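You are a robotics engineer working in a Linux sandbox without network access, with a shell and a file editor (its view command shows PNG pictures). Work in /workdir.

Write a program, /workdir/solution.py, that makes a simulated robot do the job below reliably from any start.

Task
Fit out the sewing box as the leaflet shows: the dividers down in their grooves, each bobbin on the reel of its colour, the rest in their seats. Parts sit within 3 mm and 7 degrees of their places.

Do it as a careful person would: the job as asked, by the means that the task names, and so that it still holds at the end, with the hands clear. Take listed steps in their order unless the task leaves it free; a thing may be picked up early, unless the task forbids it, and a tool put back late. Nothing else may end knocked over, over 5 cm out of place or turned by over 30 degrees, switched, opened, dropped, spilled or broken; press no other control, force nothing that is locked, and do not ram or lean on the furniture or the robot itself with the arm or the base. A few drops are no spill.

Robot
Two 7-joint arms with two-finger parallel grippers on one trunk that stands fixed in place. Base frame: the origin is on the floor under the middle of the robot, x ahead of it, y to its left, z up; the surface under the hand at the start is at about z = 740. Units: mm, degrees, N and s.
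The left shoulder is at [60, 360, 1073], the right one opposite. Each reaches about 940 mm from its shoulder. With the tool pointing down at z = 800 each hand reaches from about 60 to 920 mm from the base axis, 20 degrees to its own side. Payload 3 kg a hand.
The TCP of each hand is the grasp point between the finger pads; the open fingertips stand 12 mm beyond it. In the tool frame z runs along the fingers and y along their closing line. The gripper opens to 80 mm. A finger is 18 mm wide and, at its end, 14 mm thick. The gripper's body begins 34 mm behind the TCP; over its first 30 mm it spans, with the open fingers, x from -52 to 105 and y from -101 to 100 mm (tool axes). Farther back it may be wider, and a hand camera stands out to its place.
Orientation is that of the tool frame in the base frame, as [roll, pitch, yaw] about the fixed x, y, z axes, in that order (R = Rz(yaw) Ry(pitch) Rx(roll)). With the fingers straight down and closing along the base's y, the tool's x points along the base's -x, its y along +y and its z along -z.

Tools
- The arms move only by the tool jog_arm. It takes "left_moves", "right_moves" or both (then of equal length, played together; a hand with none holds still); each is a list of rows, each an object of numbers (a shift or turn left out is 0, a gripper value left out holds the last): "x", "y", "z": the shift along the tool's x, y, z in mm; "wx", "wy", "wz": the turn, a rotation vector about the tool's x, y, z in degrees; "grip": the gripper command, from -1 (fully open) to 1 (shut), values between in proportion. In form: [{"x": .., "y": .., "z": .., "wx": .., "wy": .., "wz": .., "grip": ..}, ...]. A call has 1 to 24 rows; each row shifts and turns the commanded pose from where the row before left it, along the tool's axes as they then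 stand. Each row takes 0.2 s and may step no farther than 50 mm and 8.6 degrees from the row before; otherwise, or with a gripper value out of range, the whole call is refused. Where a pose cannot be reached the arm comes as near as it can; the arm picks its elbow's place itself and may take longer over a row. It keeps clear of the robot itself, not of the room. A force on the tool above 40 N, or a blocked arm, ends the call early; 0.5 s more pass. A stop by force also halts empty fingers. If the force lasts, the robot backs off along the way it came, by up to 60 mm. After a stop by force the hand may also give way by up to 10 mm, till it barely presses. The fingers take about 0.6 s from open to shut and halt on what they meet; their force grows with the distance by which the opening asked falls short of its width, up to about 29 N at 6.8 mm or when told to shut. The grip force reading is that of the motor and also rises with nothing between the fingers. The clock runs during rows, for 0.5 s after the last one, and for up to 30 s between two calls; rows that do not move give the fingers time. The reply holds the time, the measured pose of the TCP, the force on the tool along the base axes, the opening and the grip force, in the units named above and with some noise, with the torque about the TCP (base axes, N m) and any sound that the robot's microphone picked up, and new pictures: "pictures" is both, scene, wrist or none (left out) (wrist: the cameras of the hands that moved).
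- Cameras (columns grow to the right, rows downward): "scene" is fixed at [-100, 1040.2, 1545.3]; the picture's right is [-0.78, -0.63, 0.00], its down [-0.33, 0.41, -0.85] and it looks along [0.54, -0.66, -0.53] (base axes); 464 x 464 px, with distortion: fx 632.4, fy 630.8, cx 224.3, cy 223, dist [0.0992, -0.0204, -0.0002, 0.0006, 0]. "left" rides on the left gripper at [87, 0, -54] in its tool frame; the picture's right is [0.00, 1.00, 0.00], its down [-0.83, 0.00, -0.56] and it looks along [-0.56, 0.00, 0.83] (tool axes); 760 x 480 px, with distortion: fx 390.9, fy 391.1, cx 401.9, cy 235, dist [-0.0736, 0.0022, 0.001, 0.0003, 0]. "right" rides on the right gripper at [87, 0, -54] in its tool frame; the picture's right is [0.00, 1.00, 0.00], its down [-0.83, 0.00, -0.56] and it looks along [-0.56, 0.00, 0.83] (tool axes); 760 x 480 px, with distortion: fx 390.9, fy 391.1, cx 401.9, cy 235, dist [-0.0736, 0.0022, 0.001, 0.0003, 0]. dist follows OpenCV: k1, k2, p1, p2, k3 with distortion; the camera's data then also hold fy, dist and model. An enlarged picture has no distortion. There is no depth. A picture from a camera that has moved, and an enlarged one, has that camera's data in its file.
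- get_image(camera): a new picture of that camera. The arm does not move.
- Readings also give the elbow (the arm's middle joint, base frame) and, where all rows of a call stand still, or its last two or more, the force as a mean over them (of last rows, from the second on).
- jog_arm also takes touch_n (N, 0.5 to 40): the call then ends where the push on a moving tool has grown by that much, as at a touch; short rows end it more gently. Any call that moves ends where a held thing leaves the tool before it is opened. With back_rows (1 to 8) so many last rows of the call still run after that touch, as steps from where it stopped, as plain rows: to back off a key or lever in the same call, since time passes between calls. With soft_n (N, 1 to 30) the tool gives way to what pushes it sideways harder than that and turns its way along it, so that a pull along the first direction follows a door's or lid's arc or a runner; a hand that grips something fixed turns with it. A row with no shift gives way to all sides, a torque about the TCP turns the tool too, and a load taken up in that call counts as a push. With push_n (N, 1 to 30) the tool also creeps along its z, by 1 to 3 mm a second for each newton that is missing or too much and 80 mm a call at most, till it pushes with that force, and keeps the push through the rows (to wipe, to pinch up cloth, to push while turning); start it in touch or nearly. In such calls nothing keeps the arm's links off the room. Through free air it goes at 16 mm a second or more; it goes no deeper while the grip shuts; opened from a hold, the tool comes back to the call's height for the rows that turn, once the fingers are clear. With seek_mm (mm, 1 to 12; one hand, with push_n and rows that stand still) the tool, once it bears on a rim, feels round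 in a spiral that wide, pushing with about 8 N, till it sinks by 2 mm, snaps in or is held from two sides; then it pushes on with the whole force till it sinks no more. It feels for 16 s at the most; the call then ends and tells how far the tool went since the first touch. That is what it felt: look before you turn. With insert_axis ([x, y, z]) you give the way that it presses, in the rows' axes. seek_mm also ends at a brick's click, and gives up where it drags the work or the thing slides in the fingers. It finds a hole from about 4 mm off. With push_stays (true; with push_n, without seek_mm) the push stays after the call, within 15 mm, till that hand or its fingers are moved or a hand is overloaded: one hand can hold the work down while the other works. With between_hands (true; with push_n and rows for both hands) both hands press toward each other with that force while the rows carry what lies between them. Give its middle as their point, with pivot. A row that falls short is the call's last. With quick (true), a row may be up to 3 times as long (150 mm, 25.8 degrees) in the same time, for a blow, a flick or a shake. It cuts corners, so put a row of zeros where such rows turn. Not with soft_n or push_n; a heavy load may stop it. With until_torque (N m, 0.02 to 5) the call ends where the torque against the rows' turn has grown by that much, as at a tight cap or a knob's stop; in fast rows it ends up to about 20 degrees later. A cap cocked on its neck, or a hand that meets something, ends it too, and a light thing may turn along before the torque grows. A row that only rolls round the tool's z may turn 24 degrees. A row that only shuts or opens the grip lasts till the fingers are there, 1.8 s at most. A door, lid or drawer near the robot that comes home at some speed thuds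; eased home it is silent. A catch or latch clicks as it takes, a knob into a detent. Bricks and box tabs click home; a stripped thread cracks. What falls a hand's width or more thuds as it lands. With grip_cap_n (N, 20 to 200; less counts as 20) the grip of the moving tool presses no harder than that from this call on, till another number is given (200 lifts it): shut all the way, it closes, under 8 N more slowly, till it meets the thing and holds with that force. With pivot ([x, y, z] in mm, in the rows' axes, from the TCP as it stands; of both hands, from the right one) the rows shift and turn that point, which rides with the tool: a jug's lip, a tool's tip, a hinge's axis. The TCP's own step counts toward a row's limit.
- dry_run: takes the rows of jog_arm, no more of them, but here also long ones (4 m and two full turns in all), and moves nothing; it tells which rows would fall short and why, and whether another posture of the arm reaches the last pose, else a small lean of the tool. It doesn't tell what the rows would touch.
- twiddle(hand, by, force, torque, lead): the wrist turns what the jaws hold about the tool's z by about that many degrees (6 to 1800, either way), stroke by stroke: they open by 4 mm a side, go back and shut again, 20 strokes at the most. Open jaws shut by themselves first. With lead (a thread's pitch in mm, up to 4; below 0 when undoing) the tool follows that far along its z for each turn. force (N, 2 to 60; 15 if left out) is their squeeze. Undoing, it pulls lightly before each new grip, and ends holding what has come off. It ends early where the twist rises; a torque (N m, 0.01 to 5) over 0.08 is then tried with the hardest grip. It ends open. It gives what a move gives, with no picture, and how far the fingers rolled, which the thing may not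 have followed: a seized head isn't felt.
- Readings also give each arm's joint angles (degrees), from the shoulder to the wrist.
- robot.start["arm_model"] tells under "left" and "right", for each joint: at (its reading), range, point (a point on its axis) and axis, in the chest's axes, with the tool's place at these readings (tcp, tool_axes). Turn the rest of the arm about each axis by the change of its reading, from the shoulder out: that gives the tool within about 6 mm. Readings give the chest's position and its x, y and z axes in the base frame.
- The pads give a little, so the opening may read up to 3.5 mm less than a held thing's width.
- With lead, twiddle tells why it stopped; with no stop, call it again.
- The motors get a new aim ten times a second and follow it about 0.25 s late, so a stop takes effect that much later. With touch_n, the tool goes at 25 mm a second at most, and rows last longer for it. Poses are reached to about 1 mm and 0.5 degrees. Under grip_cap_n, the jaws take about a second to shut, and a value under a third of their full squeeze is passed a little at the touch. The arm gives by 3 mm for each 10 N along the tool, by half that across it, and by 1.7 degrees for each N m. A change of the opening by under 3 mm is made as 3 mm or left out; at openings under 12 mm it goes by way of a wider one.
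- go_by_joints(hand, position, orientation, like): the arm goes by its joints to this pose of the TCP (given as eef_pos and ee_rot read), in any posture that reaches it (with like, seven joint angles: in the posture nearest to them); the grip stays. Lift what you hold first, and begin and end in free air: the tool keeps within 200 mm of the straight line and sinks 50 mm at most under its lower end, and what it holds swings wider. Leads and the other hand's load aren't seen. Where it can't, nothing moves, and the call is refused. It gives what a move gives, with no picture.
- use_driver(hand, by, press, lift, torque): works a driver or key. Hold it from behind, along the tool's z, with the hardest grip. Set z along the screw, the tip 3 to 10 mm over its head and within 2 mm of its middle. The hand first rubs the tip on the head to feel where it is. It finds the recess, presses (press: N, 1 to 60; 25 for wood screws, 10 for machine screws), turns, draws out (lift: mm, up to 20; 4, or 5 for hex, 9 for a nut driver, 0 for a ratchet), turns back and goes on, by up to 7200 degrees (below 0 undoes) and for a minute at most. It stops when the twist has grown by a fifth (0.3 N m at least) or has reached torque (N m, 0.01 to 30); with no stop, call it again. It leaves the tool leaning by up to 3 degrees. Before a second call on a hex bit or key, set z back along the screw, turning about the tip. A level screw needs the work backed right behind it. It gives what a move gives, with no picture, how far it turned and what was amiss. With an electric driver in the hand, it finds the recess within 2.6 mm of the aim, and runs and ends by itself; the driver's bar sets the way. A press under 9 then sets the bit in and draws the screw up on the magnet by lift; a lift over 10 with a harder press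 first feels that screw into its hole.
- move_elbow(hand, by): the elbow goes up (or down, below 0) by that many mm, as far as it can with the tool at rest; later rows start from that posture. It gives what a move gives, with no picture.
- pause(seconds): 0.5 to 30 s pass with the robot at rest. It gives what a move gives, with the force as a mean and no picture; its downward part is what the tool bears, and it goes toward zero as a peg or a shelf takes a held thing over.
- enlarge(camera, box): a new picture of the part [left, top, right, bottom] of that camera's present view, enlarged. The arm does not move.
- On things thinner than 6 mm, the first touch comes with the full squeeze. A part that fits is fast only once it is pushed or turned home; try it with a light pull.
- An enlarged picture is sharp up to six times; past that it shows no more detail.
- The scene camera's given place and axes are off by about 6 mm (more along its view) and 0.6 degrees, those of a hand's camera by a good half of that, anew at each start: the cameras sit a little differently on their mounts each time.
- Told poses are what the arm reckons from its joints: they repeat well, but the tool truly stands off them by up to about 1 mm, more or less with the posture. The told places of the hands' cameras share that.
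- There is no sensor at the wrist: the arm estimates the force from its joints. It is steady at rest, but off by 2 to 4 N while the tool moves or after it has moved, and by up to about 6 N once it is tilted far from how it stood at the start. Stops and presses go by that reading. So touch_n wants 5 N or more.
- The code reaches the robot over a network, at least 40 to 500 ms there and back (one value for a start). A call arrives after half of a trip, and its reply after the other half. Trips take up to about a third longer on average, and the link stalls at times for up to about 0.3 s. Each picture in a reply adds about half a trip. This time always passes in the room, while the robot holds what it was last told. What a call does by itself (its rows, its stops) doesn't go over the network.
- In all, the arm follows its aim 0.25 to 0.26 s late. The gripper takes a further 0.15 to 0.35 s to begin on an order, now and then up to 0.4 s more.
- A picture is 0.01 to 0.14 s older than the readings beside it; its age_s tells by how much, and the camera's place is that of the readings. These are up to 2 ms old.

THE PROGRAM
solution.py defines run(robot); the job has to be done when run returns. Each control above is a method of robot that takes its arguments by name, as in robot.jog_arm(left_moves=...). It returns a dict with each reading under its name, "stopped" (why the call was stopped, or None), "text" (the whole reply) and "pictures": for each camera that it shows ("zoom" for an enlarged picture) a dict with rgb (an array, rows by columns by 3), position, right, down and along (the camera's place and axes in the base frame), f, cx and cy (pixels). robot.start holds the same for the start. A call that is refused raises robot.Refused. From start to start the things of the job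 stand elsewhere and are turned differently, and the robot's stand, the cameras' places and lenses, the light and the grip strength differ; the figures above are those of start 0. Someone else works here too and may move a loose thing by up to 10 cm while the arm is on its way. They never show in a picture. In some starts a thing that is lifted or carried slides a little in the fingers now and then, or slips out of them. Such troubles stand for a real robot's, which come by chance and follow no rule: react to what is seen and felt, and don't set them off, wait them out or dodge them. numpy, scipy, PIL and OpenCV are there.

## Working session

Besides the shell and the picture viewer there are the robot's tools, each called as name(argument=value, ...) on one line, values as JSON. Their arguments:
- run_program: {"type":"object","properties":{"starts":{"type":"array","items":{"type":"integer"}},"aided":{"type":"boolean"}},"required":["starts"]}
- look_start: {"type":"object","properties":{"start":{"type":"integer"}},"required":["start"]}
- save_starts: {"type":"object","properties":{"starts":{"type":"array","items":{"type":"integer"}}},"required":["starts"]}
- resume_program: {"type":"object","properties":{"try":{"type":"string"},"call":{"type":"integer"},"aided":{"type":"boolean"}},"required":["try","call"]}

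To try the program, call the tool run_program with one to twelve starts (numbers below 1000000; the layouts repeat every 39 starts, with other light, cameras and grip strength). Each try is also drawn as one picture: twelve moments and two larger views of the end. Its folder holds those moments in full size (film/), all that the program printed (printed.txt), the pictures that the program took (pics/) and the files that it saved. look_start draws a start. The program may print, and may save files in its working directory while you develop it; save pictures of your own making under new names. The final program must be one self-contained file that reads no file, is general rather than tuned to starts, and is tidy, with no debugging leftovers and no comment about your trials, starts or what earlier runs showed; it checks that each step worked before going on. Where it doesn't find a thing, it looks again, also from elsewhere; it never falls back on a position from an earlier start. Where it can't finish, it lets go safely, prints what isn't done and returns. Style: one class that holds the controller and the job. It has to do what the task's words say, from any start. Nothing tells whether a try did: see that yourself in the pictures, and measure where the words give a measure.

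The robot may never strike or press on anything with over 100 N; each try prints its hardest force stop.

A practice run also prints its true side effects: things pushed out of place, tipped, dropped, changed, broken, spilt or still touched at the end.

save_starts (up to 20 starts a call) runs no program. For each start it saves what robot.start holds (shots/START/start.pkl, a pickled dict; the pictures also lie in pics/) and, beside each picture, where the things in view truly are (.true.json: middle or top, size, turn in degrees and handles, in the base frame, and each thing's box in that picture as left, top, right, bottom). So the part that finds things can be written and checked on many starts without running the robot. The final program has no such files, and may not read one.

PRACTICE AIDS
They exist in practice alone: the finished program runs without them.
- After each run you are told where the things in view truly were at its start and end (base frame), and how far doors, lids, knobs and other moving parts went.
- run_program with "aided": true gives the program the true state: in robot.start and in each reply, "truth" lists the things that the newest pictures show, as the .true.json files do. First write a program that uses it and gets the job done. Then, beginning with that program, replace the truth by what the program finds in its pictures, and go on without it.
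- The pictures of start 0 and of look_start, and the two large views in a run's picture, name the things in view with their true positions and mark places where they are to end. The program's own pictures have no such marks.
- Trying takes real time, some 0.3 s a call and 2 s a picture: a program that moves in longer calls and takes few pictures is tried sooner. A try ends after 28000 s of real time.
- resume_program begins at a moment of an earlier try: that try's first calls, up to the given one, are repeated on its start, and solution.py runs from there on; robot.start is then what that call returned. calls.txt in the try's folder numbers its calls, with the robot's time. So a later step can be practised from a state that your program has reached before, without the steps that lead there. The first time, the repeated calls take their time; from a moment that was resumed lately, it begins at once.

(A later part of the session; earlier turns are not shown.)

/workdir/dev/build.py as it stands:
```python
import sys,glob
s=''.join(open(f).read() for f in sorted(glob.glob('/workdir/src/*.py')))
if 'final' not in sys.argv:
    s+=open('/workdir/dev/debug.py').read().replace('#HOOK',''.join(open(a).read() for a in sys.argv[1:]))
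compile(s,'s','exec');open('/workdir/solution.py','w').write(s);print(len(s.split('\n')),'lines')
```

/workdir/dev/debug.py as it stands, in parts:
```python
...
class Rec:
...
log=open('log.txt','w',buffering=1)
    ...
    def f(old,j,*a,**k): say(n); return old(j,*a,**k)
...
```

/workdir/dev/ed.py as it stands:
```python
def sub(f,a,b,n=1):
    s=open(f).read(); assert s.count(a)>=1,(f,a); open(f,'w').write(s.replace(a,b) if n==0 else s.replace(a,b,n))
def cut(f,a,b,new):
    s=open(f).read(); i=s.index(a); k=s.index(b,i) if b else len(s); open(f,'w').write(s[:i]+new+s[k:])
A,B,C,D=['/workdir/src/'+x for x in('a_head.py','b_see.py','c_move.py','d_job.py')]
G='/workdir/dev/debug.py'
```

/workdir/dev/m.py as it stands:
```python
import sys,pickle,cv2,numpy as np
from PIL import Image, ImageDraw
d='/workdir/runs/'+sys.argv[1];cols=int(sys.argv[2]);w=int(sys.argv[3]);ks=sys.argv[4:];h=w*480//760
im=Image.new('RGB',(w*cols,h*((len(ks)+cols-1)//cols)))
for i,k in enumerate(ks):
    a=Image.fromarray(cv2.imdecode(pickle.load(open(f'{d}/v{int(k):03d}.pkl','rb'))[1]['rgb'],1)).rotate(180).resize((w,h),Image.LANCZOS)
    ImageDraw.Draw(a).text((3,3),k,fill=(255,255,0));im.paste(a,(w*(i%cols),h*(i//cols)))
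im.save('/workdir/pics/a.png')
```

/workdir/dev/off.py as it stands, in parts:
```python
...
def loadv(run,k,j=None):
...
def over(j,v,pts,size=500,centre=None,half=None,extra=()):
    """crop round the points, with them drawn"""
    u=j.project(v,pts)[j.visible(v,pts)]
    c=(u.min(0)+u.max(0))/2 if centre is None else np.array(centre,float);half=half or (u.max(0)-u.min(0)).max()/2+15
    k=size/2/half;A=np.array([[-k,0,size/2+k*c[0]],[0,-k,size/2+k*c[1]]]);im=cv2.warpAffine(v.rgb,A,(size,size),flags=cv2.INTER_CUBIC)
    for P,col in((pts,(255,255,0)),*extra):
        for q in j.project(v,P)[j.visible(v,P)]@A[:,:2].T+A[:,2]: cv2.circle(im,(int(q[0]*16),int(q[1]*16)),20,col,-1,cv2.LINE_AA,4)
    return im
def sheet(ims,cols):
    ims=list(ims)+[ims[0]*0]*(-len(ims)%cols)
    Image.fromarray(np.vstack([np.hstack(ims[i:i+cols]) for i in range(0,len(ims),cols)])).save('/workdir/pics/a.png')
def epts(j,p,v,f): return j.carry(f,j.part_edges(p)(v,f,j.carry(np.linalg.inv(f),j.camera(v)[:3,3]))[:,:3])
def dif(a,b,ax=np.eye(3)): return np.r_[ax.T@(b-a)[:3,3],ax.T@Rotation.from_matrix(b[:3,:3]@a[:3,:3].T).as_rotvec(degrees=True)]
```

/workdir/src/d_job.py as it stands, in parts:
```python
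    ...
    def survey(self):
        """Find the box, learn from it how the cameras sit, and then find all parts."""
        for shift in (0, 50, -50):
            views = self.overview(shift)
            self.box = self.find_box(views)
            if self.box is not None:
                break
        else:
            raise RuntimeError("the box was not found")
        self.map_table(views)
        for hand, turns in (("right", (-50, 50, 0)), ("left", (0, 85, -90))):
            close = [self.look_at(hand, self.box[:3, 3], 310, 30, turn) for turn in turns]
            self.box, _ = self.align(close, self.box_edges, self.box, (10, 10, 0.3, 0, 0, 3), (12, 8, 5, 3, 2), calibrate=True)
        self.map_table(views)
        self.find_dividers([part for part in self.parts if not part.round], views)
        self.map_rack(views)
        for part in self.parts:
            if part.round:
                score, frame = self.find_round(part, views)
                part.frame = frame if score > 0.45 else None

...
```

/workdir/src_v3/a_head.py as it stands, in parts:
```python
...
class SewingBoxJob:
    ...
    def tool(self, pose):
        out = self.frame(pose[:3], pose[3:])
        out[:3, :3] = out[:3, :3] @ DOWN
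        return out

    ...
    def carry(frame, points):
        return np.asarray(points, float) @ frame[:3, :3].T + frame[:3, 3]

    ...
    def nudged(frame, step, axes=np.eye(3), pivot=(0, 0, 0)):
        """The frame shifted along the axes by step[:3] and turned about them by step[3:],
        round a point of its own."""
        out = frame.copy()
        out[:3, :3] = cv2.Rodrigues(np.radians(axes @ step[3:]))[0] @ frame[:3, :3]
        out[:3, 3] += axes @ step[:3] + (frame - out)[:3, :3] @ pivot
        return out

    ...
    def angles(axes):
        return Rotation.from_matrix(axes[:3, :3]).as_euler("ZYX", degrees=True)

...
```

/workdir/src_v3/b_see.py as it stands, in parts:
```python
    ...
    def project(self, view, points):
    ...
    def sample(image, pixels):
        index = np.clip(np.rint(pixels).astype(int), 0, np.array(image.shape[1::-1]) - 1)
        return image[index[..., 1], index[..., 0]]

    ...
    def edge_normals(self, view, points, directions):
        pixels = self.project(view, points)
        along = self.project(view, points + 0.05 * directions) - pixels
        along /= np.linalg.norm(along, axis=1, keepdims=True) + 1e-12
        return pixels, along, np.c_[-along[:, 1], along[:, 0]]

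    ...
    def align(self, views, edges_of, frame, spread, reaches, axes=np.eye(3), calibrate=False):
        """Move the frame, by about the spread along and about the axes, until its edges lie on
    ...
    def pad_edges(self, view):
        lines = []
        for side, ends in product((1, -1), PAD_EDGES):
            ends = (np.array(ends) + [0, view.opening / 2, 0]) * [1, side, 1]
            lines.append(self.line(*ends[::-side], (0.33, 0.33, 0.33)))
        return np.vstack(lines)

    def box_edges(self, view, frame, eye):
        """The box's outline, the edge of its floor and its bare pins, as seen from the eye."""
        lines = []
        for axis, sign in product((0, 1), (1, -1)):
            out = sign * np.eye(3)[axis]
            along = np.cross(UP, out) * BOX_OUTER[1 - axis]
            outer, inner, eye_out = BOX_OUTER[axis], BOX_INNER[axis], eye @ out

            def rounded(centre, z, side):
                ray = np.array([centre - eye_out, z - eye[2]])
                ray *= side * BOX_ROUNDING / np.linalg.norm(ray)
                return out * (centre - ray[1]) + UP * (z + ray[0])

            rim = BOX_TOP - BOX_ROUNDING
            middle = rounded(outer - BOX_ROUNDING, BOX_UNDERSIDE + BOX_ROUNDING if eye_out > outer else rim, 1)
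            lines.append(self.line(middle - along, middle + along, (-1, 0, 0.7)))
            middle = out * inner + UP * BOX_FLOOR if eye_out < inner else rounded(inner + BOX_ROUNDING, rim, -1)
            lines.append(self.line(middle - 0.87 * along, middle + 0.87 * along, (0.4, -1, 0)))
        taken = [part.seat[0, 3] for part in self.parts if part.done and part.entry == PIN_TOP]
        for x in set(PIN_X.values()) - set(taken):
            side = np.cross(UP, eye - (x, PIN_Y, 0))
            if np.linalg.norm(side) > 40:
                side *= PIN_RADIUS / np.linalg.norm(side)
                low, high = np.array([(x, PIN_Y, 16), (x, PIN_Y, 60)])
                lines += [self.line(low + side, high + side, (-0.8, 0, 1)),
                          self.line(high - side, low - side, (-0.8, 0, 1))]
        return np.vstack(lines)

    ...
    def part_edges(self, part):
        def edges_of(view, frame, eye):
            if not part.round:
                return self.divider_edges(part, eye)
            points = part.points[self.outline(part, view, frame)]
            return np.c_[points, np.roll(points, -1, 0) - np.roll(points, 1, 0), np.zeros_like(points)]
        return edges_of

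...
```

View /workdir/pics/a.png

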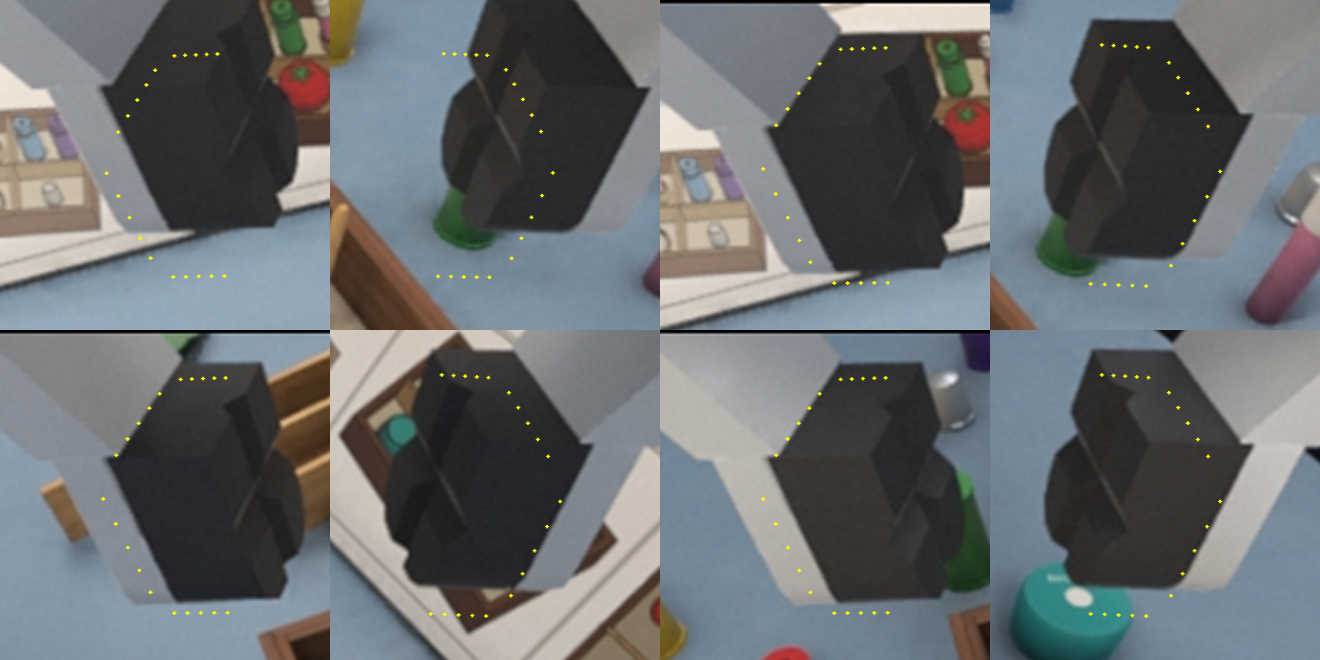

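```bash
cd /workdir && PYTHONPATH=dev python3 - <<'E'
from ed import *
sub(B,'''    def box_edges(self, view, frame, eye):''','''    def find_pads(self, views):
        """Shift the camera's mount to where the outlines of the dark finger pads show best."""
        shifts = np.array(list(product(range(-13, 14), repeat=3)))
        score = 0
        for view in views:
            edges, logs = self.pad_edges(view), np.log(view.image.mean(axis=2) + 4)
            _, _, normals = self.edge_normals(view, self.carry(view.tool, edges[:, :3]),
                                              edges[:, 3:6] @ view.tool[:3, :3].T)
            pixels = self.project(view, self.carry(view.tool, edges[:, :3] - shifts[:, None]))
            rise = self.sample(logs, pixels + 3 * normals) - self.sample(logs, pixels - 3 * normals)
            score += np.minimum(rise, 0.6).sum(axis=1)
        hand = views[0].hand
        self.mount[hand] = self.nudged(self.mount[hand], np.r_[shifts[np.argmax(score)], 0, 0, 0])

    def box_edges(self, view, frame, eye):''')
sub(D,'''            self.box, _ = self.align(close''','''            self.find_pads(close)
            self.box, _ = self.align(close''')
E
cat > dev/t14.py <<'E'
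from off import *
import re
for run in sys.argv[1:]:
    run=run.split('/')[-1];L=open(f'/workdir/runs/{run}/log.txt').read().split('=====')[0]
    ks=sorted(int(f[-7:-4]) for f in glob.glob(f'/workdir/runs/{run}/v*.pkl'));last=int(re.findall(r'#(\d+) t',L)[-1]);ks=[k for k in ks if k<=last][-6:]
    j,v=loadv(run,ks[0]);vs=[v]+[loadv(run,k,j)[1] for k in ks[1:]];out=[]
    for c in(vs[:3],vs[3:]):
        h=c[0].hand;t=time.time();j.find_pads(c);t=time.time()-t;m=j.mount[h].copy()
        j.box,met=j.align(c,j.box_edges,j.box,(10,10,.3,0,0,3),(12,8,5,3,2),calibrate=True)
        out+=[dif(j.told_mount[h],m)[:3].round(),dif(j.told_mount[h],j.mount[h]).round(1),round(met,2),j.angles(j.box)[0].round(2)]
    print(run,*out,round(t,1))
E
cd dev && python3 t14.py ../runs/016* ../runs/019_start18 ../runs/019_start4 ../runs/021* ../runs/023* 2>&1 | cut -c1-200
```

```text
016_start10 [-3. -5.  2.] [-2.8 -4.7  2.6  0.3 -0.5 -0.2] 0.88 -91.99 [ 4.  1. -1.] [ 4.3  1.2 -0.1  0.2 -0.3 -0. ] 0.89 -92.01 0.2
016_start11 [ 3.  1. -1.] [ 2.5  0.5 -0.9 -0.1 -0.  -0.2] 0.95 -7.9 [-1.  2. -1.] [-0.8  1.5 -0.8 -0.2 -0.4 -0.3] 0.96 -7.85 0.2
016_start12 [-2. -3.  4.] [-1.8 -3.6  4.4 -0.  -0.3 -0.3] 0.95 176.14 [1. 5. 4.] [ 0.9  5.7  3.7  0.2 -0.1  0. ] 0.94 176.13 0.2
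016_start13 [ 7. -1. -4.] [ 6.3 -1.1 -3.3 -0.1 -0.2 -0.1] 0.92 -169.64 [5. 0. 0.] [ 5.2  0.7  0.1 -0.2  0.1  0.7] 0.95 -169.7 0.2
016_start15 [ 0. -1.  2.] [-0.3 -1.5  2.1  0.  -0.1 -0. ] 0.94 -110.69 [ 4. -2. -3.] [ 3.5 -1.4 -3.   0.2  0.4 -0. ] 0.94 -110.41 0.2
016_start16 [1. 1. 3.] [ 0.9  0.4  2.9 -0.3  0.  -0. ] 0.94 -87.5 [-3.  1.  3.] [-2.8  1.8  3.7  0.4 -0.4  0. ] 0.93 -87.43 0.2
016_start17 [-5. -4.  2.] [-4.6 -3.4  2.1  0.2 -0.3 -0.2] 0.93 176.06 [ 6. -1. -6.] [ 5.3 -0.5 -6.5  0.1  0.3  0.3] 0.93 176.16 0.2
016_start7 [-2.  1.  6.] [-2.   0.8  5.4 -0.   0.2  0.1] 0.92 174.19 [ 5. -3. -1.] [ 5.3 -3.5 -0.9 -0.2 -0.2 -0.1] 0.91 174.32 0.2
016_start8 [ 6. -1. -1.] [ 6.8 -0.7 -0.5  0.  -0.4  0.1] 0.96 174.4 [ 0.  0. -4.] [-0.9 -0.4 -3.4 -0.4 -0.1 -0.2] 0.94 174.44 0.2
016_start9 [ 0. -2.  0.] [-0.  -2.2  0.7 -0.1 -0.2  0.2] 0.95 -91.41 [ 8.  2. -6.] [ 7.2  0.5 -5.6 -0.5  0.1 -0.4] 0.92 -91.35 0.2
019_start18 [-1.  1.  5.] [-0.7 -0.2  5.9 -0.4 -0.4 -0.2] 0.96 -85.38 [ 6.  7. -6.] [ 6.9  5.8 -5.9 -0.3 -0.3 -0.3] 0.92 -85.35 0.2
019_start4 [-1.  2. -4.] [-0.2  1.1 -4.4 -0.5 -0.1 -0.2] 0.92 3.53 [-4.  0.  0.] [-4.1  0.3  0.5 -0.1 -0.1  0.4] 0.95 3.48 0.2
021_start0 [ 2. -1. -1.] [ 2.4 -0.8 -0.7 -0.  -0.4  0.3] 0.91 -35.24 [-1.  2.  0.] [ 0.2  1.7  0.5 -0.2 -0.5 -0.2] 0.94 -35.19 0.2
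023_start2 [ 6.  1. -7.] [ 5.6  0.3 -6.2 -0.  -0.1 -0.2] 0.96 -89.91 [-1.  4.  7.] [-1.3  3.6  7.8 -0.3 -0.4 -0.3] 0.93 -89.67 0.2
```

```bash
cd /workdir && sed -i 's/product(range(-13, 14), repeat=3)/product(range(-15, 16), repeat=3)/' src/b_see.py && python3 dev/build.py
```

```text
1424 lines
```

run_program(starts=[2], aided=true)

```text
start 2: the program ran to its end; ended at 741 s after 249 calls; force stops 0; side effects: none; picture: runs/024_start2/film.png
truly, at the start (base frame, mm): sewing box middle [633.0, 130.0, 774.0], turned -90.0 degrees; long divider middle [615.0, 448.0, 759.0], turned 16.0 degrees; short divider middle [625.0, 413.0, 759.0], turned 16.0 degrees; short divider middle [635.0, 379.0, 759.0], turned 16.0 degrees; red cotton reel middle [386.0, -160.0, 760.0], turned 78.0 degrees; red bobbin middle [786.0, -42.0, 746.0], turned -124.0 degrees; yellow cotton reel middle [842.0, -93.0, 760.0], turned 47.0 degrees; yellow bobbin middle [671.0, -314.0, 746.0], turned 83.0 degrees; green cotton reel middle [708.0, -81.0, 760.0], turned -68.0 degrees; green bobbin middle [785.0, -260.0, 746.0], turned 161.0 degrees; blue cotton reel middle [562.0, -220.0, 760.0], turned 102.0 degrees; blue bobbin middle [890.0, -165.0, 746.0], turned 167.0 degrees; purple cotton reel middle [666.0, -250.0, 760.0], turned -72.0 degrees; purple bobbin middle [769.0, 173.0, 746.0], turned -151.0 degrees; needle tube middle [651.0, -138.0, 772.0], turned -83.0 degrees; round tape measure middle [444.0, 78.0, 750.0], turned -26.0 degrees
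truly, at the end (base frame, mm): sewing box middle [633.0, 129.0, 774.0], turned -90.0 degrees; long divider middle [633.0, 129.0, 765.0], turned -90.0 degrees; short divider middle [634.0, 174.0, 765.0], turned 0.0 degrees; short divider middle [633.0, 84.0, 765.0], turned 0.0 degrees; red cotton reel middle [674.0, 237.0, 772.0], turned 63.0 degrees; red bobbin middle [674.0, 237.0, 798.0], turned 54.0 degrees; yellow cotton reel middle [674.0, 196.0, 772.0], turned 17.0 degrees; yellow bobbin middle [674.0, 197.0, 798.0], turned -58.0 degrees; green cotton reel middle [674.0, 148.0, 772.0], turned -108.0 degrees; green bobbin middle [674.0, 149.0, 798.0], turned -174.0 degrees; blue cotton reel middle [674.0, 60.0, 772.0], turned 49.0 degrees; blue bobbin middle [673.0, 61.0, 798.0], turned 87.0 degrees; purple cotton reel middle [673.0, 19.0, 772.0], turned -7.0 degrees; purple bobbin middle [673.0, 19.0, 798.0], turned -31.0 degrees; needle tube middle [674.0, 107.0, 784.0], turned -83.0 degrees; round tape measure middle [595.0, 216.0, 762.0], turned -26.0 degrees
#18 survey [633.14 131.62 739.54   0.     0.   -89.69] []
#68 set_down
#101 SLID blue reel [-2.5 -0.6  2.8] 1
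#103 insert failed
#104 SLID blue reel [-3.8 -0.7  3.3] 2
#106 insert failed
#107 SLID blue reel [-3.3 -0.4  2.4] 5
#109 insert failed
#109 set_down
#166   ! row 3 (right hand): the held thing left the tool; the commanded pose is now the measured one []
green bobbin: it slipped out of the fingers
#171 found green bobbin [ 789. -259.  746.] tilt 0 true [789.0, -260.0, 746.0] 0
#249 end 740.4 cpu 30
```

```bash
cd /workdir && sed -n '/===== blue reel/,/===== purple reel/p' runs/024_start2/log.txt | cut -c1-200; sed -n '/===== green bobbin/,/===== blue bob/p' runs/024_start2/log.txt | cut -c1-200 | head -14;  grep -B1 'sits' runs/024_start2/log.txt | grep align | cut -c1-100; python3 dev/m.py 024_start2 3 500 101 104 107 110 99 247
```

```text
===== blue reel 95
#96 t318.7 l n18  p[562.3, -219.1, 837.5] r[179.9, 0.0, 130.0] F[0.1, 1.2, -0.5] T[-0.08, 0.12, -0.06] w41.2  
      align pinpoint [-0.31  0.1   0.    0.    0.    0.  ] 0.93
      take blue reel left [ 561.77 -218.56  777.    -50.     -0.      0.  ] 41
#97 t320.3 l n2  p[562.2, -218.4, 821.6] r[-179.6, 0.0, 130.0] F[1.0, 1.6, -1.2] T[-0.16, 0.16, 0.01] w41.2  
#98 t324.0 l n14 {'touch_n': 8} p[562.6, -218.4, 777.9] r[-179.6, 0.0, 130.0] F[1.2, 1.6, -0.1] T[-0.12, 0.04, -0.11] w41.2  
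#99 t325.5 l n1  p[561.6, -218.6, 778.1] r[-179.9, -0.1, 130.1] F[1.3, 1.6, 0.0] T[-0.13, 0.1, -0.15] w26.0  
#100 t326.8 l n2  p[562.0, -218.3, 822.4] r[-179.9, -0.1, 130.1] F[0.7, 2.3, -1.0] T[-0.17, 0.03, -0.06] w26.0  
#101 t330.8 l n15  p[673.9, 63.7, 860.9] r[180.0, 0.0, 105.3] F[0.0, 1.3, 1.2] T[-0.12, -0.09, -0.07] w25.8  
      true [-2.55 -0.58  2.8 ] 1
    SLID blue reel [-2.5 -0.6  2.8] 1
      align check_held [ 1.77  0.03  0.51  0.02 -0.07  0.  ] 0.56
      fit True [ 1.77  0.03  0.51  0.02 -0.07  0.  ]
      align check_box [-0.52  0.13  0.    0.    0.    0.01] 0.79
#102 t332.4 l n2  p[673.1, 61.9, 849.2] r[-179.8, -0.1, 105.3] F[-0.8, -0.3, 0.4] T[0.12, -0.07, -0.08] w25.8  
#103 t337.1 l n22 {'touch_n': 7} p[673.4, 62.9, 793.9] r[-179.9, -0.2, 105.4] F[2.2, 2.3, -0.1] T[-0.1, 0.3, -0.05] w25.8 row 19 (left hand): touch 
      insert False from [-0.   -0.46 59.06 -0.25 -0.   64.83] to [-1.08 -0.11  3.76 -0.11  0.07 64.93]
    insert failed
#104 t338.6 l n3  p[673.2, 61.1, 859.9] r[-179.9, -0.2, 105.4] F[0.4, 1.0, -1.0] T[-0.12, -0.01, -0.27] w25.8  
      true [-3.79 -0.71  3.28] 2
    SLID blue reel [-3.8 -0.7  3.3] 2
      align check_held [ 0.69  0.03  0.58  0.05  0.   -0.  ] 0.66
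      fit True [0.69 0.03 0.58 0.05 0.   0.  ]
      align check_box [ 0.65 -1.11  0.    0.    0.   -0.24] 0.79
#105 t340.2 l n2  p[673.4, 59.4, 849.4] r[-179.9, -0.3, 105.4] F[0.4, 0.7, -0.2] T[0.07, 0.09, -0.02] w25.8  
#106 t343.4 l n22 {'touch_n': 7} p[673.5, 60.6, 828.1] r[179.8, -0.2, 105.4] F[0.1, 1.8, -0.9] T[0.19, 0.18, -0.13] w25.8 row 11 (left hand): touch 
      insert False from [ 0.39 -0.64 58.69 -0.13  0.19 65.17] to [-0.79 -0.33 37.39  0.14 -0.01 65.17]
    insert failed
#107 t344.8 l n2  p[674.0, 57.8, 861.6] r[179.8, -0.3, 109.8] F[1.5, -0.3, -1.9] T[0.09, 0.12, -0.04] w25.8  
      true [-3.28 -0.4   2.41] 5
    SLID blue reel [-3.3 -0.4  2.4] 5
      align check_held [ 1.22 -0.04  0.31  0.13  0.09  0.  ] 0.54
      fit True [ 1.22 -0.04  0.31  0.13  0.09  0.  ]
      align check_box [-0.36 -0.02  0.    0.    0.    0.01] 0.79
#108 t346.3 l n2  p[674.5, 59.4, 850.0] r[-179.8, 0.0, 110.3] F[0.6, -1.1, 0.0] T[0.07, 0.13, -0.15] w25.8  
#109 t349.6 l n22 {'touch_n': 7} p[673.9, 60.7, 826.7] r[-179.8, 0.0, 110.3] F[-0.9, 0.6, -1.1] T[0.13, 0.1, -0.12] w25.8 row 12 (left hand): touch 
      insert False from [-0.47  0.14 58.97 -0.43  0.03 70.06] to [-1.77 -0.45 35.67 -0.43  0.03 70.06]
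    insert failed
    set_down
#110 t352.7 l n11  p[641.7, -64.9, 805.5] r[179.7, 0.0, 105.3] F[-0.2, -1.0, -0.6] T[0.11, -0.06, -0.1] w25.8  
#111 t357.5 l n23 {'touch_n': 7} p[642.2, -64.6, 782.3] r[179.7, 0.0, 105.3] F[2.1, 0.6, 2.0] T[-0.07, 0.24, -0.13] w25.8 row 20 (left hand): touch 
#112 t359.0 l n1  p[642.2, -64.6, 782.3] r[179.7, 0.0, 105.3] F[2.1, 0.5, 1.8] T[-0.06, 0.21, -0.13] w32.8  
#113 t360.5 l n3  p[641.8, -64.7, 841.8] r[179.7, 0.1, 105.3] F[0.0, 0.2, 0.7] T[0.02, -0.07, -0.25] w32.8  
#114 t364.2 l n9  p[640.0, -60.2, 837.0] r[-180.0, -0.1, 129.9] F[0.9, 1.8, 0.0] T[-0.09, 0.23, -0.2] w40.8  
      align pinpoint [-0.01 -0.11  0.    0.    0.    0.  ] 0.97
      take blue reel left [641.49 -61.61 777.   -50.    -0.     0.  ] 41
#115 t365.8 l n2  p[641.2, -61.7, 822.4] r[-180.0, -0.1, 129.9] F[0.9, 1.0, -0.6] T[-0.12, -0.01, -0.24] w40.8  
#116 t369.5 l n14 {'touch_n': 8} p[641.4, -62.0, 777.7] r[-180.0, -0.1, 129.9] F[2.4, -0.1, 0.9] T[0.09, 0.29, -0.05] w40.8  
#117 t371.0 l n1  p[641.4, -61.9, 777.7] r[-180.0, -0.1, 129.9] F[2.4, -0.1, 0.9] T[0.08, 0.3, -0.03] w26.0  
#118 t372.5 l n2  p[641.5, -61.8, 822.5] r[-179.9, -0.1, 129.9] F[-0.9, 0.4, -0.5] T[0.02, -0.18, -0.09] w26.0  
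#119 t375.5 l n10  p[673.3, 62.0, 860.0] r[-179.9, -0.4, 105.1] F[-0.2, 0.1, -1.0] T[-0.03, 0.09, -0.03] w26.0  
      true [-2.15 -0.76  0.28] 0
      align check_held [-0.24  0.03  0.64 -0.05 -0.16  0.  ] 0.98
      fit True [-0.24  0.03  0.64 -0.05 -0.16 -0.  ]
      align check_box [ 0.21 -0.1   0.    0.    0.   -0.02] 0.79
#120 t377.0 l n2  p[673.1, 62.1, 849.0] r[-179.9, -0.4, 105.1] F[0.4, 0.4, 0.5] T[0.02, 0.09, -0.08] w26.0  
#121 t382.4 l n22 {'touch_n': 7} p[673.8, 62.1, 789.6] r[-180.0, -0.3, 105.1] F[-0.2, 0.1, 6.3] T[-0.02, 0.31, -0.13] w26.0  
      insert True from [-0.11 -0.17 59.12 -0.    0.15 65.08] to [-0.06  0.61 -0.28  0.06  0.02 65.08]
#122 t384.6 l n1  p[673.8, 62.0, 789.6] r[-179.9, -0.4, 105.1] F[1.0, -0.6, 0.7] T[0.04, 0.23, -0.11] w33.0  
#123 t386.1 l n3  p[673.1, 62.7, 845.6] r[-179.9, -0.4, 105.1] F[1.3, 0.6, -0.5] T[0.16, 0.08, -0.19] w33.0  
      align sits [0.44 0.08 0.   0.   0.   0.  ] 0.78
      sits blue reel True 1
===== purple reel 123
===== green bobbin 159
#160 t499.1 r n24  p[763.7, -174.4, 837.3] r[179.8, -1.9, -131.0] F[-0.7, 0.4, 0.2] T[0.04, -0.06, -0.09] w34.5  
#161 t501.8 r n9  p[784.6, -259.2, 814.6] r[-180.0, -0.1, -170.0] F[0.4, -0.7, 0.3] T[0.09, -0.25, -0.04] w34.5  
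      align pinpoint [ 0.31 -0.48  0.    0.    0.    0.  ] 1.0
      take green bobbin right [ 783.32 -260.13  754.5    10.     -0.      0.  ] 35
#162 t503.4 r n2  p[783.6, -259.5, 799.6] r[-180.0, -0.1, -170.0] F[-1.3, -0.1, 0.7] T[0.14, -0.49, 0.03] w34.5  
#163 t507.1 r n14 {'touch_n': 8} p[783.4, -259.7, 754.8] r[-180.0, -0.1, -170.0] F[0.3, -0.6, 0.7] T[0.3, -0.27, 0.01] w34.5  
#164 t508.6 r n1  p[783.3, -259.7, 754.7] r[-180.0, -0.1, -170.0] F[0.3, -0.7, 0.8] T[0.3, -0.27, 0.01] w19.5  
#165 t510.0 r n2  p[783.2, -260.1, 799.5] r[-180.0, -0.1, -170.0] F[-1.2, -1.3, 0.7] T[0.25, -0.47, -0.05] w19.5  
#166 t511.8 r n19  p[776.3, -234.2, 837.5] r[-180.0, 0.2, -168.3] F[-1.2, 0.0, 0.9] T[0.21, -0.34, 0.15] w0.0 row 3 (right hand): the held thing left the tool; the commanded pose is now the measured o
      ! row 3 (right hand): the held thing left the tool; the commanded pose is now the measured one []
#167 t513.6 r n1  p[776.4, -234.2, 837.7] r[-180.0, 0.2, -168.3] F[-1.1, 0.5, 0.8] T[0.14, -0.29, 0.12] w12.0  
#168 t515.3 r n4  p[775.9, -234.3, 907.9] r[-180.0, 0.2, -168.3] F[-1.2, 0.8, -0.6] T[0.0, -0.54, -0.15] w12.0  
#169 t520.2 r n16  p[743.3, -180.4, 984.2] r[-179.8, -9.3, 120.0] F[-0.3, -1.1, 0.6] T[0.26, -0.23, -0.02] w79.8  
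      align sits [0.35 0.11 0.   0.   0.   0.  ] 1.0
      align sits [-0.56 -0.2   0.    0.    0.    0.  ] 0.93
      align sits [-0.38 -0.23  0.    0.    0.    0.  ] 0.9
      align sits [0.98 0.32 0.   0.   0.   0.  ] 0.78
      align sits [0.77 0.2  0.   0.   0.   0.  ] 0.78
      align sits [0.56 0.08 0.   0.   0.   0.  ] 0.82
      align sits [0.44 0.08 0.   0.   0.   0.  ] 0.78
      align sits [ 0.46 -0.42  0.    0.    0.    0.  ] 0.75
      align sits [ 0.94 -0.07  0.    0.    0.    0.  ] 0.72
      align sits [0.64 0.72 0.   0.   0.   0.  ] 0.82
      align sits [0.3  0.65 0.   0.   0.   0.  ] 0.68
      align sits [0.25 0.43 0.   0.   0.   0.  ] 0.83
      align sits [ 0.18 -0.38  0.    0.    0.    0.  ] 0.78
      align sits [-0.37 -0.2   0.    0.    0.    0.  ] 1.0
      align sits [0.06 0.29 0.   0.   0.   0.  ] 0.63
      align sits [ 0.59 -0.28  0.    0.    0.    0.  ] 0.67
      align sits [ 0.12 -0.6   0.    0.    0.    0.  ] 0.5Traceback (most recent call last):
  File "/workdir/dev/m.py", line 6, in <module>
    a=Image.fromarray(cv2.imdecode(pickle.load(open(f'{d}/v{int(k):03d}.pkl','rb'))[1]['rgb'],1)).rotate(180).resize((w,h),Image.LANCZOS)
                                               ~~~~^^^^^^^^^^^^^^^^^^^^^^^^^^^^^^^
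FileNotFoundError: [Errno 2] No such file or directory: '/workdir/runs/024_start2/v110.pkl'
```

View /workdir/runs/024_start2/film.png

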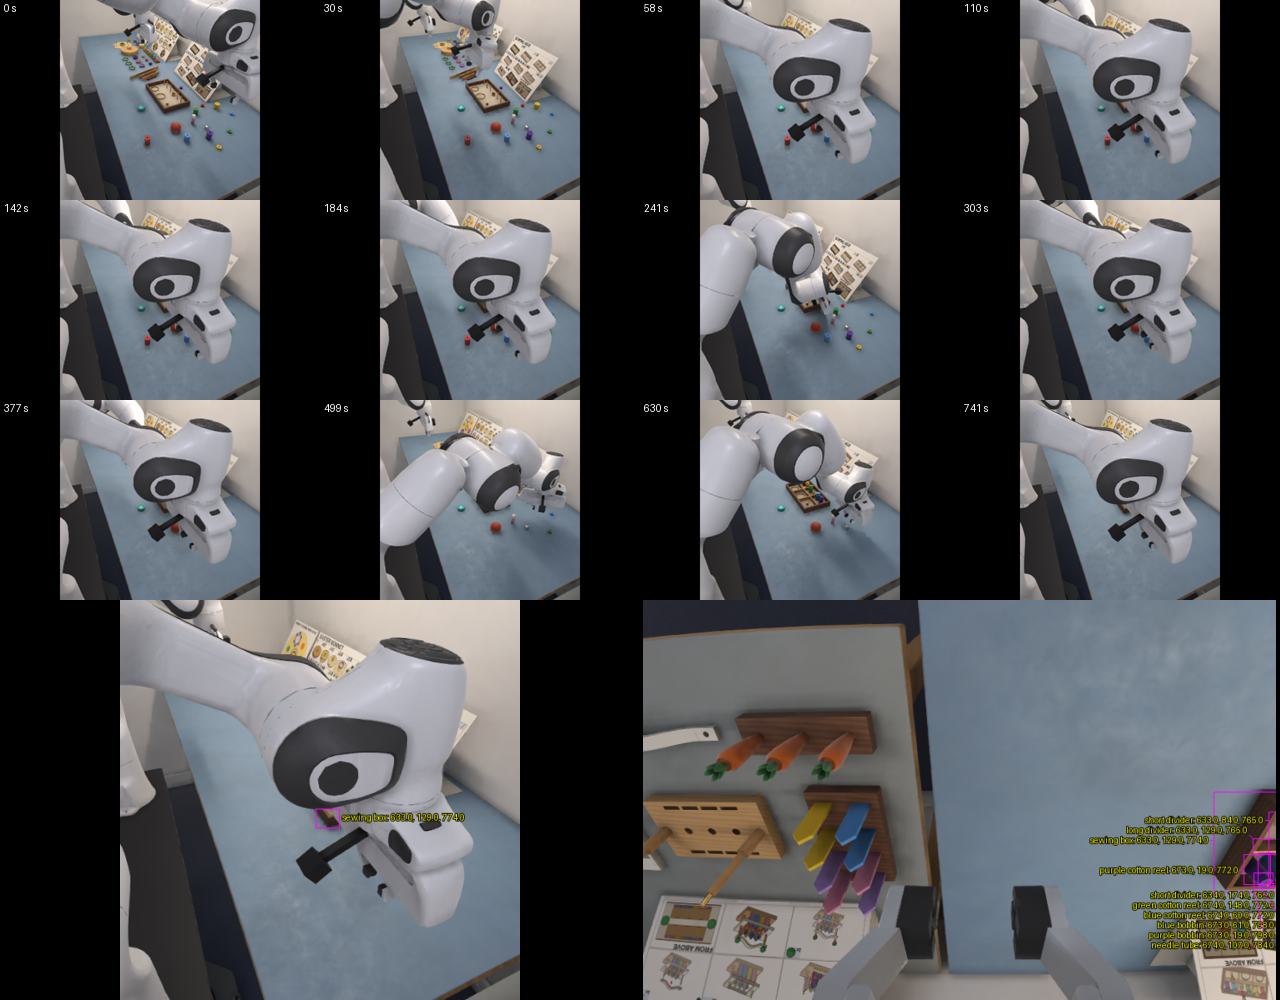

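```bash
cd /workdir && cat > dev/st.py <<'E'
import sys,re,collections,numpy as np
np.set_printoptions(precision=2,suppress=True,linewidth=200)
key=sys.argv[1];D=collections.defaultdict(list)
for r in sys.argv[2:]:
    for l in open(r+'/log.txt'):
        if l.startswith('====='): n=l.split()[-2]
        m=re.match(r'\s+align '+key+r' \[(.*)\] (\S+)',l)
        if m: D[n].append([*map(float,m[1].split()),float(m[2]),int(r.split('start')[1])])
for n,a in D.items():
    a=np.array(a);s=np.linalg.norm(a[:,:3],axis=1);o=np.argsort(a[:,6])[:4];p=np.argsort(-s)[:4]
    print(n,len(a),'mean',a[:,:3].mean(0),'sd',a[:,:3].std(0),'met med',np.median(a[:,6]),'low',[(a[i,6].item(),int(a[i,7])) for i in o],'big',[(s[i].round(1).item(),int(a[i,7])) for i in p])
E
python3 dev/st.py check_held runs/016* runs/018* runs/019* runs/024*
cat > dev/t15.py <<'E'
from off import *
ims=[]
for a in sys.argv[1:]:
    run,k=a.split(':');j,v=loadv(run,int(k));p=j.held.part;f=v.tool@j.held.grasp;ax=v.tool[:3,:3];e=j.part_edges(p)
    for sp,re in(((1,.5,.5,.3,.5,0),(6,4,2)),((3,.5,3,.3,3,0),(12,8,5,3,2))):
        g,met=j.align([v],e,f,sp,re,ax);print(a,p.name,dif(f,g,ax),round(met,2))
    ims.append(over(j,v,epts(j,p,v,g),330,extra=[(epts(j,p,v,f),(255,0,0))]))
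sheet(ims,4)
E
cd dev; python3 t15.py 024_start2:101 024_start2:104 024_start2:119 $(grep -B2 'align check_held' ../runs/024_start2/log.txt | grep -o '^#[0-9]*' | tail -5 | sed 's/#/024_start2:/')
```

```text
divider 68 mean [0.09 0.01 0.  ] sd [0.56 0.09 0.  ] met med 0.86 low [(0.41, 11), (0.48, 11), (0.49, 9), (0.49, 9)] big [(2.9, 9), (2.3, 11), (1.4, 9), (1.3, 11)]
reel 65 mean [-0.02 -0.    0.32] sd [0.42 0.09 0.36] met med 0.91 low [(0.54, 2), (0.56, 2), (0.66, 2), (0.7, 8)] big [(1.8, 2), (1.7, 10), (1.3, 10), (1.3, 2)]
bobbin 57 mean [-0.13 -0.03  0.22] sd [0.29 0.07 0.23] met med 0.94 low [(0.75, 8), (0.75, 2), (0.76, 16), (0.81, 4)] big [(1.1, 16), (0.9, 4), (0.9, 10), (0.8, 2)]
thimble 11 mean [ 0.16 -0.02 -0.12] sd [0.53 0.13 0.45] met med 0.97 low [(0.85, 8), (0.87, 17), (0.9, 13), (0.93, 7)] big [(1.5, 18), (1.2, 9), (0.7, 15), (0.6, 17)]
tube 11 mean [-0.48 -0.12 -0.01] sd [0.27 0.22 0.27] met med 0.93 low [(0.82, 8), (0.84, 9), (0.87, 18), (0.88, 13)] big [(1.1, 4), (1.1, 17), (0.7, 7), (0.7, 15)]
pincushion 12 mean [-0.21 -0.05 -0.25] sd [0.22 0.12 0.36] met med 0.605 low [(0.54, 15), (0.57, 13), (0.57, 17), (0.57, 4)] big [(0.9, 7), (0.7, 2), (0.7, 8), (0.6, 4)]
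measure 16 mean [ 0.16 -0.03 -0.05] sd [0.15 0.06 0.22] met med 0.89 low [(0.81, 2), (0.83, 15), (0.85, 16), (0.85, 10)] big [(0.6, 4), (0.6, 18), (0.5, 7), (0.4, 15)]
024_start2:101 blue reel [ 1.77  0.03  0.51  0.02 -0.07  0.  ] 0.56
024_start2:101 blue reel [-0.9  -0.01  3.96  0.02 -0.96  0.  ] 0.96
024_start2:104 blue reel [ 0.69  0.03  0.58  0.05  0.   -0.  ] 0.66
024_start2:104 blue reel [-1.31  0.    3.44 -0.05  0.92  0.  ] 0.93
024_start2:119 blue reel [-0.24  0.03  0.64 -0.05 -0.16  0.  ] 0.98
024_start2:119 blue reel [-0.41  0.03  0.66 -0.03 -0.79  0.  ] 0.94
024_start2:210 thimble [-0.42 -0.17 -0.14 -0.14  0.03 -0.  ] 0.97
024_start2:210 thimble [-0.55 -0.17 -0.08 -0.14 -0.02  0.  ] 0.97
024_start2:222 needle tube [-0.34  0.03 -0.04 -0.11 -0.08 -0.  ] 0.94
024_start2:222 needle tube [ 0.31  0.05 -0.94 -0.04 -0.03 -0.  ] 1.0Traceback (most recent call last):
  File "/workdir/dev/t15.py", line 4, in <module>
    run,k=a.split(':');j,v=loadv(run,int(k));p=j.held.part;f=v.tool@j.held.grasp;ax=v.tool[:3,:3];e=j.part_edges(p)
                           ~~~~~^^^^^^^^^^^^
  File "/workdir/dev/off.py", line 13, in loadv
    h,p,r,st=pickle.load(open(f'/workdir/runs/{run}/v{k:03d}.pkl','rb'));p['rgb']=cv2.imdecode(p['rgb'],1)
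                         ~~~~^^^^^^^^^^^^^^^^^^^^^^^^^^^^^^^^^^^^^^^^^^
FileNotFoundError: [Errno 2] No such file or directory: '/workdir/runs/024_start2/v232.pkl'
```

View /workdir/pics/a.png

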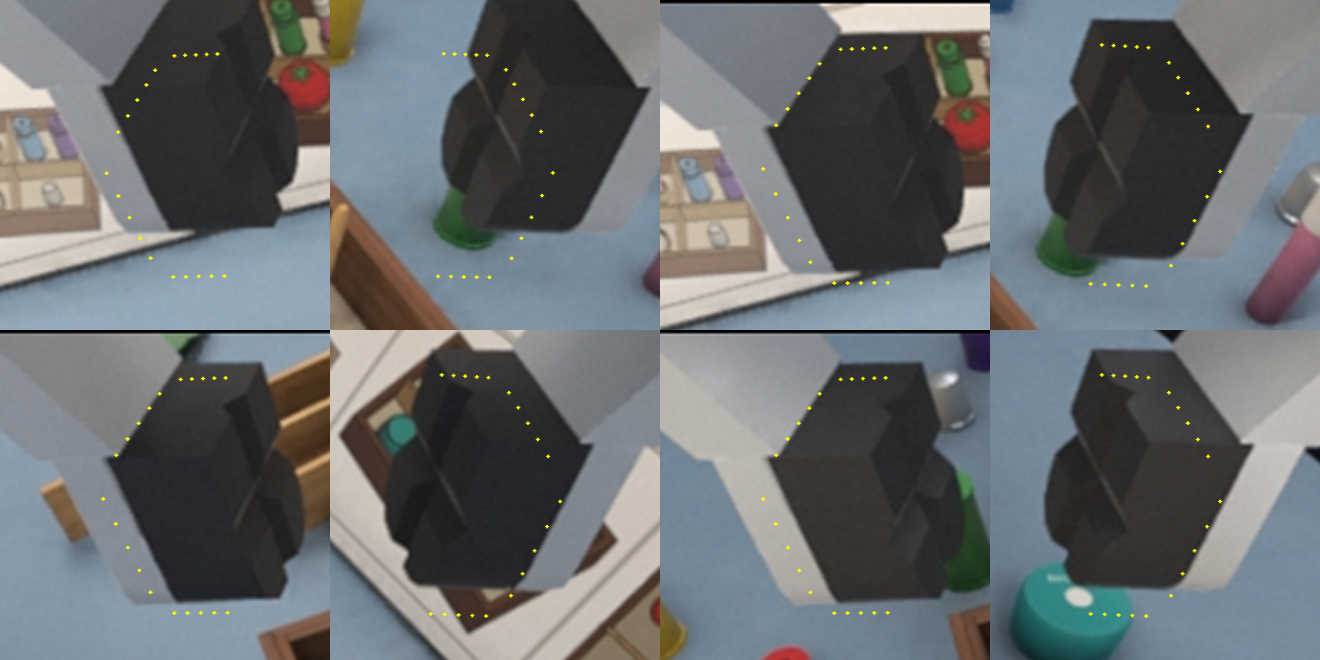

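```bash
cd /workdir && cat > dev/t16.py <<'E'
from off import *
import re,collections
D=collections.defaultdict(list)
for run in sys.argv[1:]:
    run=run.split('/')[-1]
    for l in open(f'/workdir/runs/{run}/log.txt'):
        if l[0]=='#': k=int(l.split()[0][1:])
        if 'align check_held' in l:
            j,v=loadv(run,k);p=j.held.part
            if not p.round: continue
            f=v.tool@j.held.grasp;ax=v.tool[:3,:3];e=j.part_edges(p)
            g,m1=j.align([v],e,f,(1,.5,.5,.3,.5,0),(6,4,2),ax);h,m2=j.align([v],e,f,(3,.5,3,.3,3,0),(12,8,5,3,2),ax)
            D[p.name.split()[-1]].append((run[4:]+f':{k}',np.r_[dif(f,g,ax)[[0,2,4]],m1,dif(f,h,ax)[[0,2,4]],m2,np.abs(j.carry(h,p.hull)-j.carry(f,p.hull)).max()]))
for n,L in D.items():
    a=np.array([x[1] for x in L]);print(n,len(a),'sd',a.std(0))
    for i in sorted(set(np.argsort(-a[:,-1])[:4])|set(np.argsort(a[:,3]-a[:,7])[:3])): print('  ',L[i][0],a[i])
E
cd dev; python3 t16.py ../runs/016* ../runs/018* ../runs/019* ../runs/024* 2>&1 | tail -50
```

```text
reel 65 sd [0.42 0.36 0.08 0.08 0.5  0.89 0.85 0.05 0.75]
   start13:82 [ 0.23  0.02 -0.1   0.85  2.43 -2.71 -0.28  0.65  2.78]
   start2:101 [ 1.77  0.51 -0.07  0.56 -0.9   3.96 -0.96  0.96  4.2 ]
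   start2:104 [ 0.69  0.58  0.    0.66 -1.31  3.44  0.92  0.93  3.67]
   start2:107 [ 1.22  0.31  0.09  0.54 -0.03  2.78  3.4   0.96  3.66]
bobbin 57 sd [0.29 0.23 0.09 0.07 1.03 0.72 0.78 0.08 0.87]
   start16:109 [ 0.09  0.15 -0.13  0.76 -0.53  0.4  -2.27  0.87  0.82]
   start8:166 [-0.21  0.11  0.06  0.75 -2.17  1.21  2.61  0.83  2.61]
   start4:131 [ 0.08  0.61  0.17  0.97  2.69 -2.4  -2.58  0.59  3.16]
   start4:174 [-0.09  0.51  0.11  0.81  2.39 -2.46 -2.99  0.69  3.  ]
   start2:188 [-0.54  0.1  -0.04  0.86 -5.89  2.92 -1.43  0.95  5.74]
thimble 11 sd [0.53 0.45 0.11 0.05 0.69 0.74 0.76 0.11 0.5 ]
   start10:177 [ 0.55 -0.   -0.11  0.98  0.77 -0.11 -0.06  0.98  0.69]
   start16:177 [-0.12 -0.36 -0.11  1.    0.12 -0.48 -0.06  1.    0.49]
   start17:169 [ 0.59  0.1  -0.01  0.87  1.16 -0.19  0.3   0.85  0.83]
   start8:176 [-0.28 -0.36 -0.03  0.85 -0.42 -1.29 -2.61  0.62  1.63]
   start7:176 [ 0.23 -0.4  -0.31  0.93  0.71 -0.66 -0.27  0.93  0.72]
   start18:192 [ 1.14  0.97  0.03  0.98  0.11  1.55 -0.34  0.97  1.6 ]
   start9:228 [ 0.82 -0.92 -0.2   1.    1.37 -1.26 -0.19  1.    1.81]
tube 11 sd [0.27 0.27 0.18 0.04 0.41 0.5  0.36 0.05 0.27]
   start15:177 [-0.55 -0.03 -0.14  0.96 -0.15 -0.8  -1.36  0.93  1.25]
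   start17:179 [-0.98  0.33 -0.33  0.93 -1.05  0.28 -0.54  0.95  0.82]
   start8:188 [-0.45 -0.27  0.01  0.82  0.16 -1.18 -0.87  0.84  1.32]
   start18:202 [-0.43 -0.26  0.01  0.87  0.02 -1.06 -1.07  0.84  1.21]
   start2:222 [-0.34 -0.04 -0.08  0.94  0.31 -0.94 -0.03  1.    0.95]
pincushion 12 sd [0.22 0.36 0.06 0.05 0.27 0.59 1.1  0.05 0.4 ]
   start13:203 [-0.13 -0.52  0.06  0.57  0.32 -0.96  0.54  0.7   1.21]
   start15:187 [-0.07 -0.48  0.1   0.54  0.34 -0.71  1.1   0.63  1.22]
   start17:189 [-0.28  0.27  0.19  0.57  0.14  0.38  2.15  0.61  1.4 ]
   start18:213 [-0.33 -0.45  0.05  0.6  -0.17 -1.28 -2.14  0.68  2.22]
   start9:253 [-0.12 -0.29  0.09  0.62  0.6  -0.77  1.6   0.62  1.51]
   start2:233 [-0.29 -0.6   0.22  0.71  0.16 -0.85  1.34  0.76  1.48]
measure 16 sd [0.15 0.22 0.09 0.05 0.21 0.35 1.09 0.09 0.66]
   start10:222 [ 0.24  0.16 -0.16  0.88 -0.01  0.34 -0.69  0.88  0.61]
   start13:240 [ 0.13 -0.14 -0.21  0.93 -0.27  0.11 -0.78  0.95  0.41]
   start15:197 [ 0.16 -0.3  -0.18  0.83  0.02 -0.44 -1.16  0.68  0.88]
   start16:220 [ 0.12  0.05 -0.12  0.93 -0.29  0.3  -0.68  0.98  0.56]
   start18:226 [ 0.55 -0.15 -0.23  0.86  0.41 -0.1  -0.65  0.86  0.57]
   start4:215 [-0.15  0.61  0.04  0.9  -0.23 -1.17 -4.96  0.66  3.06]
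   start2:243 [ 0.14  0.07 -0.03  0.81  0.06  0.12 -0.17  0.86  0.2 ]
```

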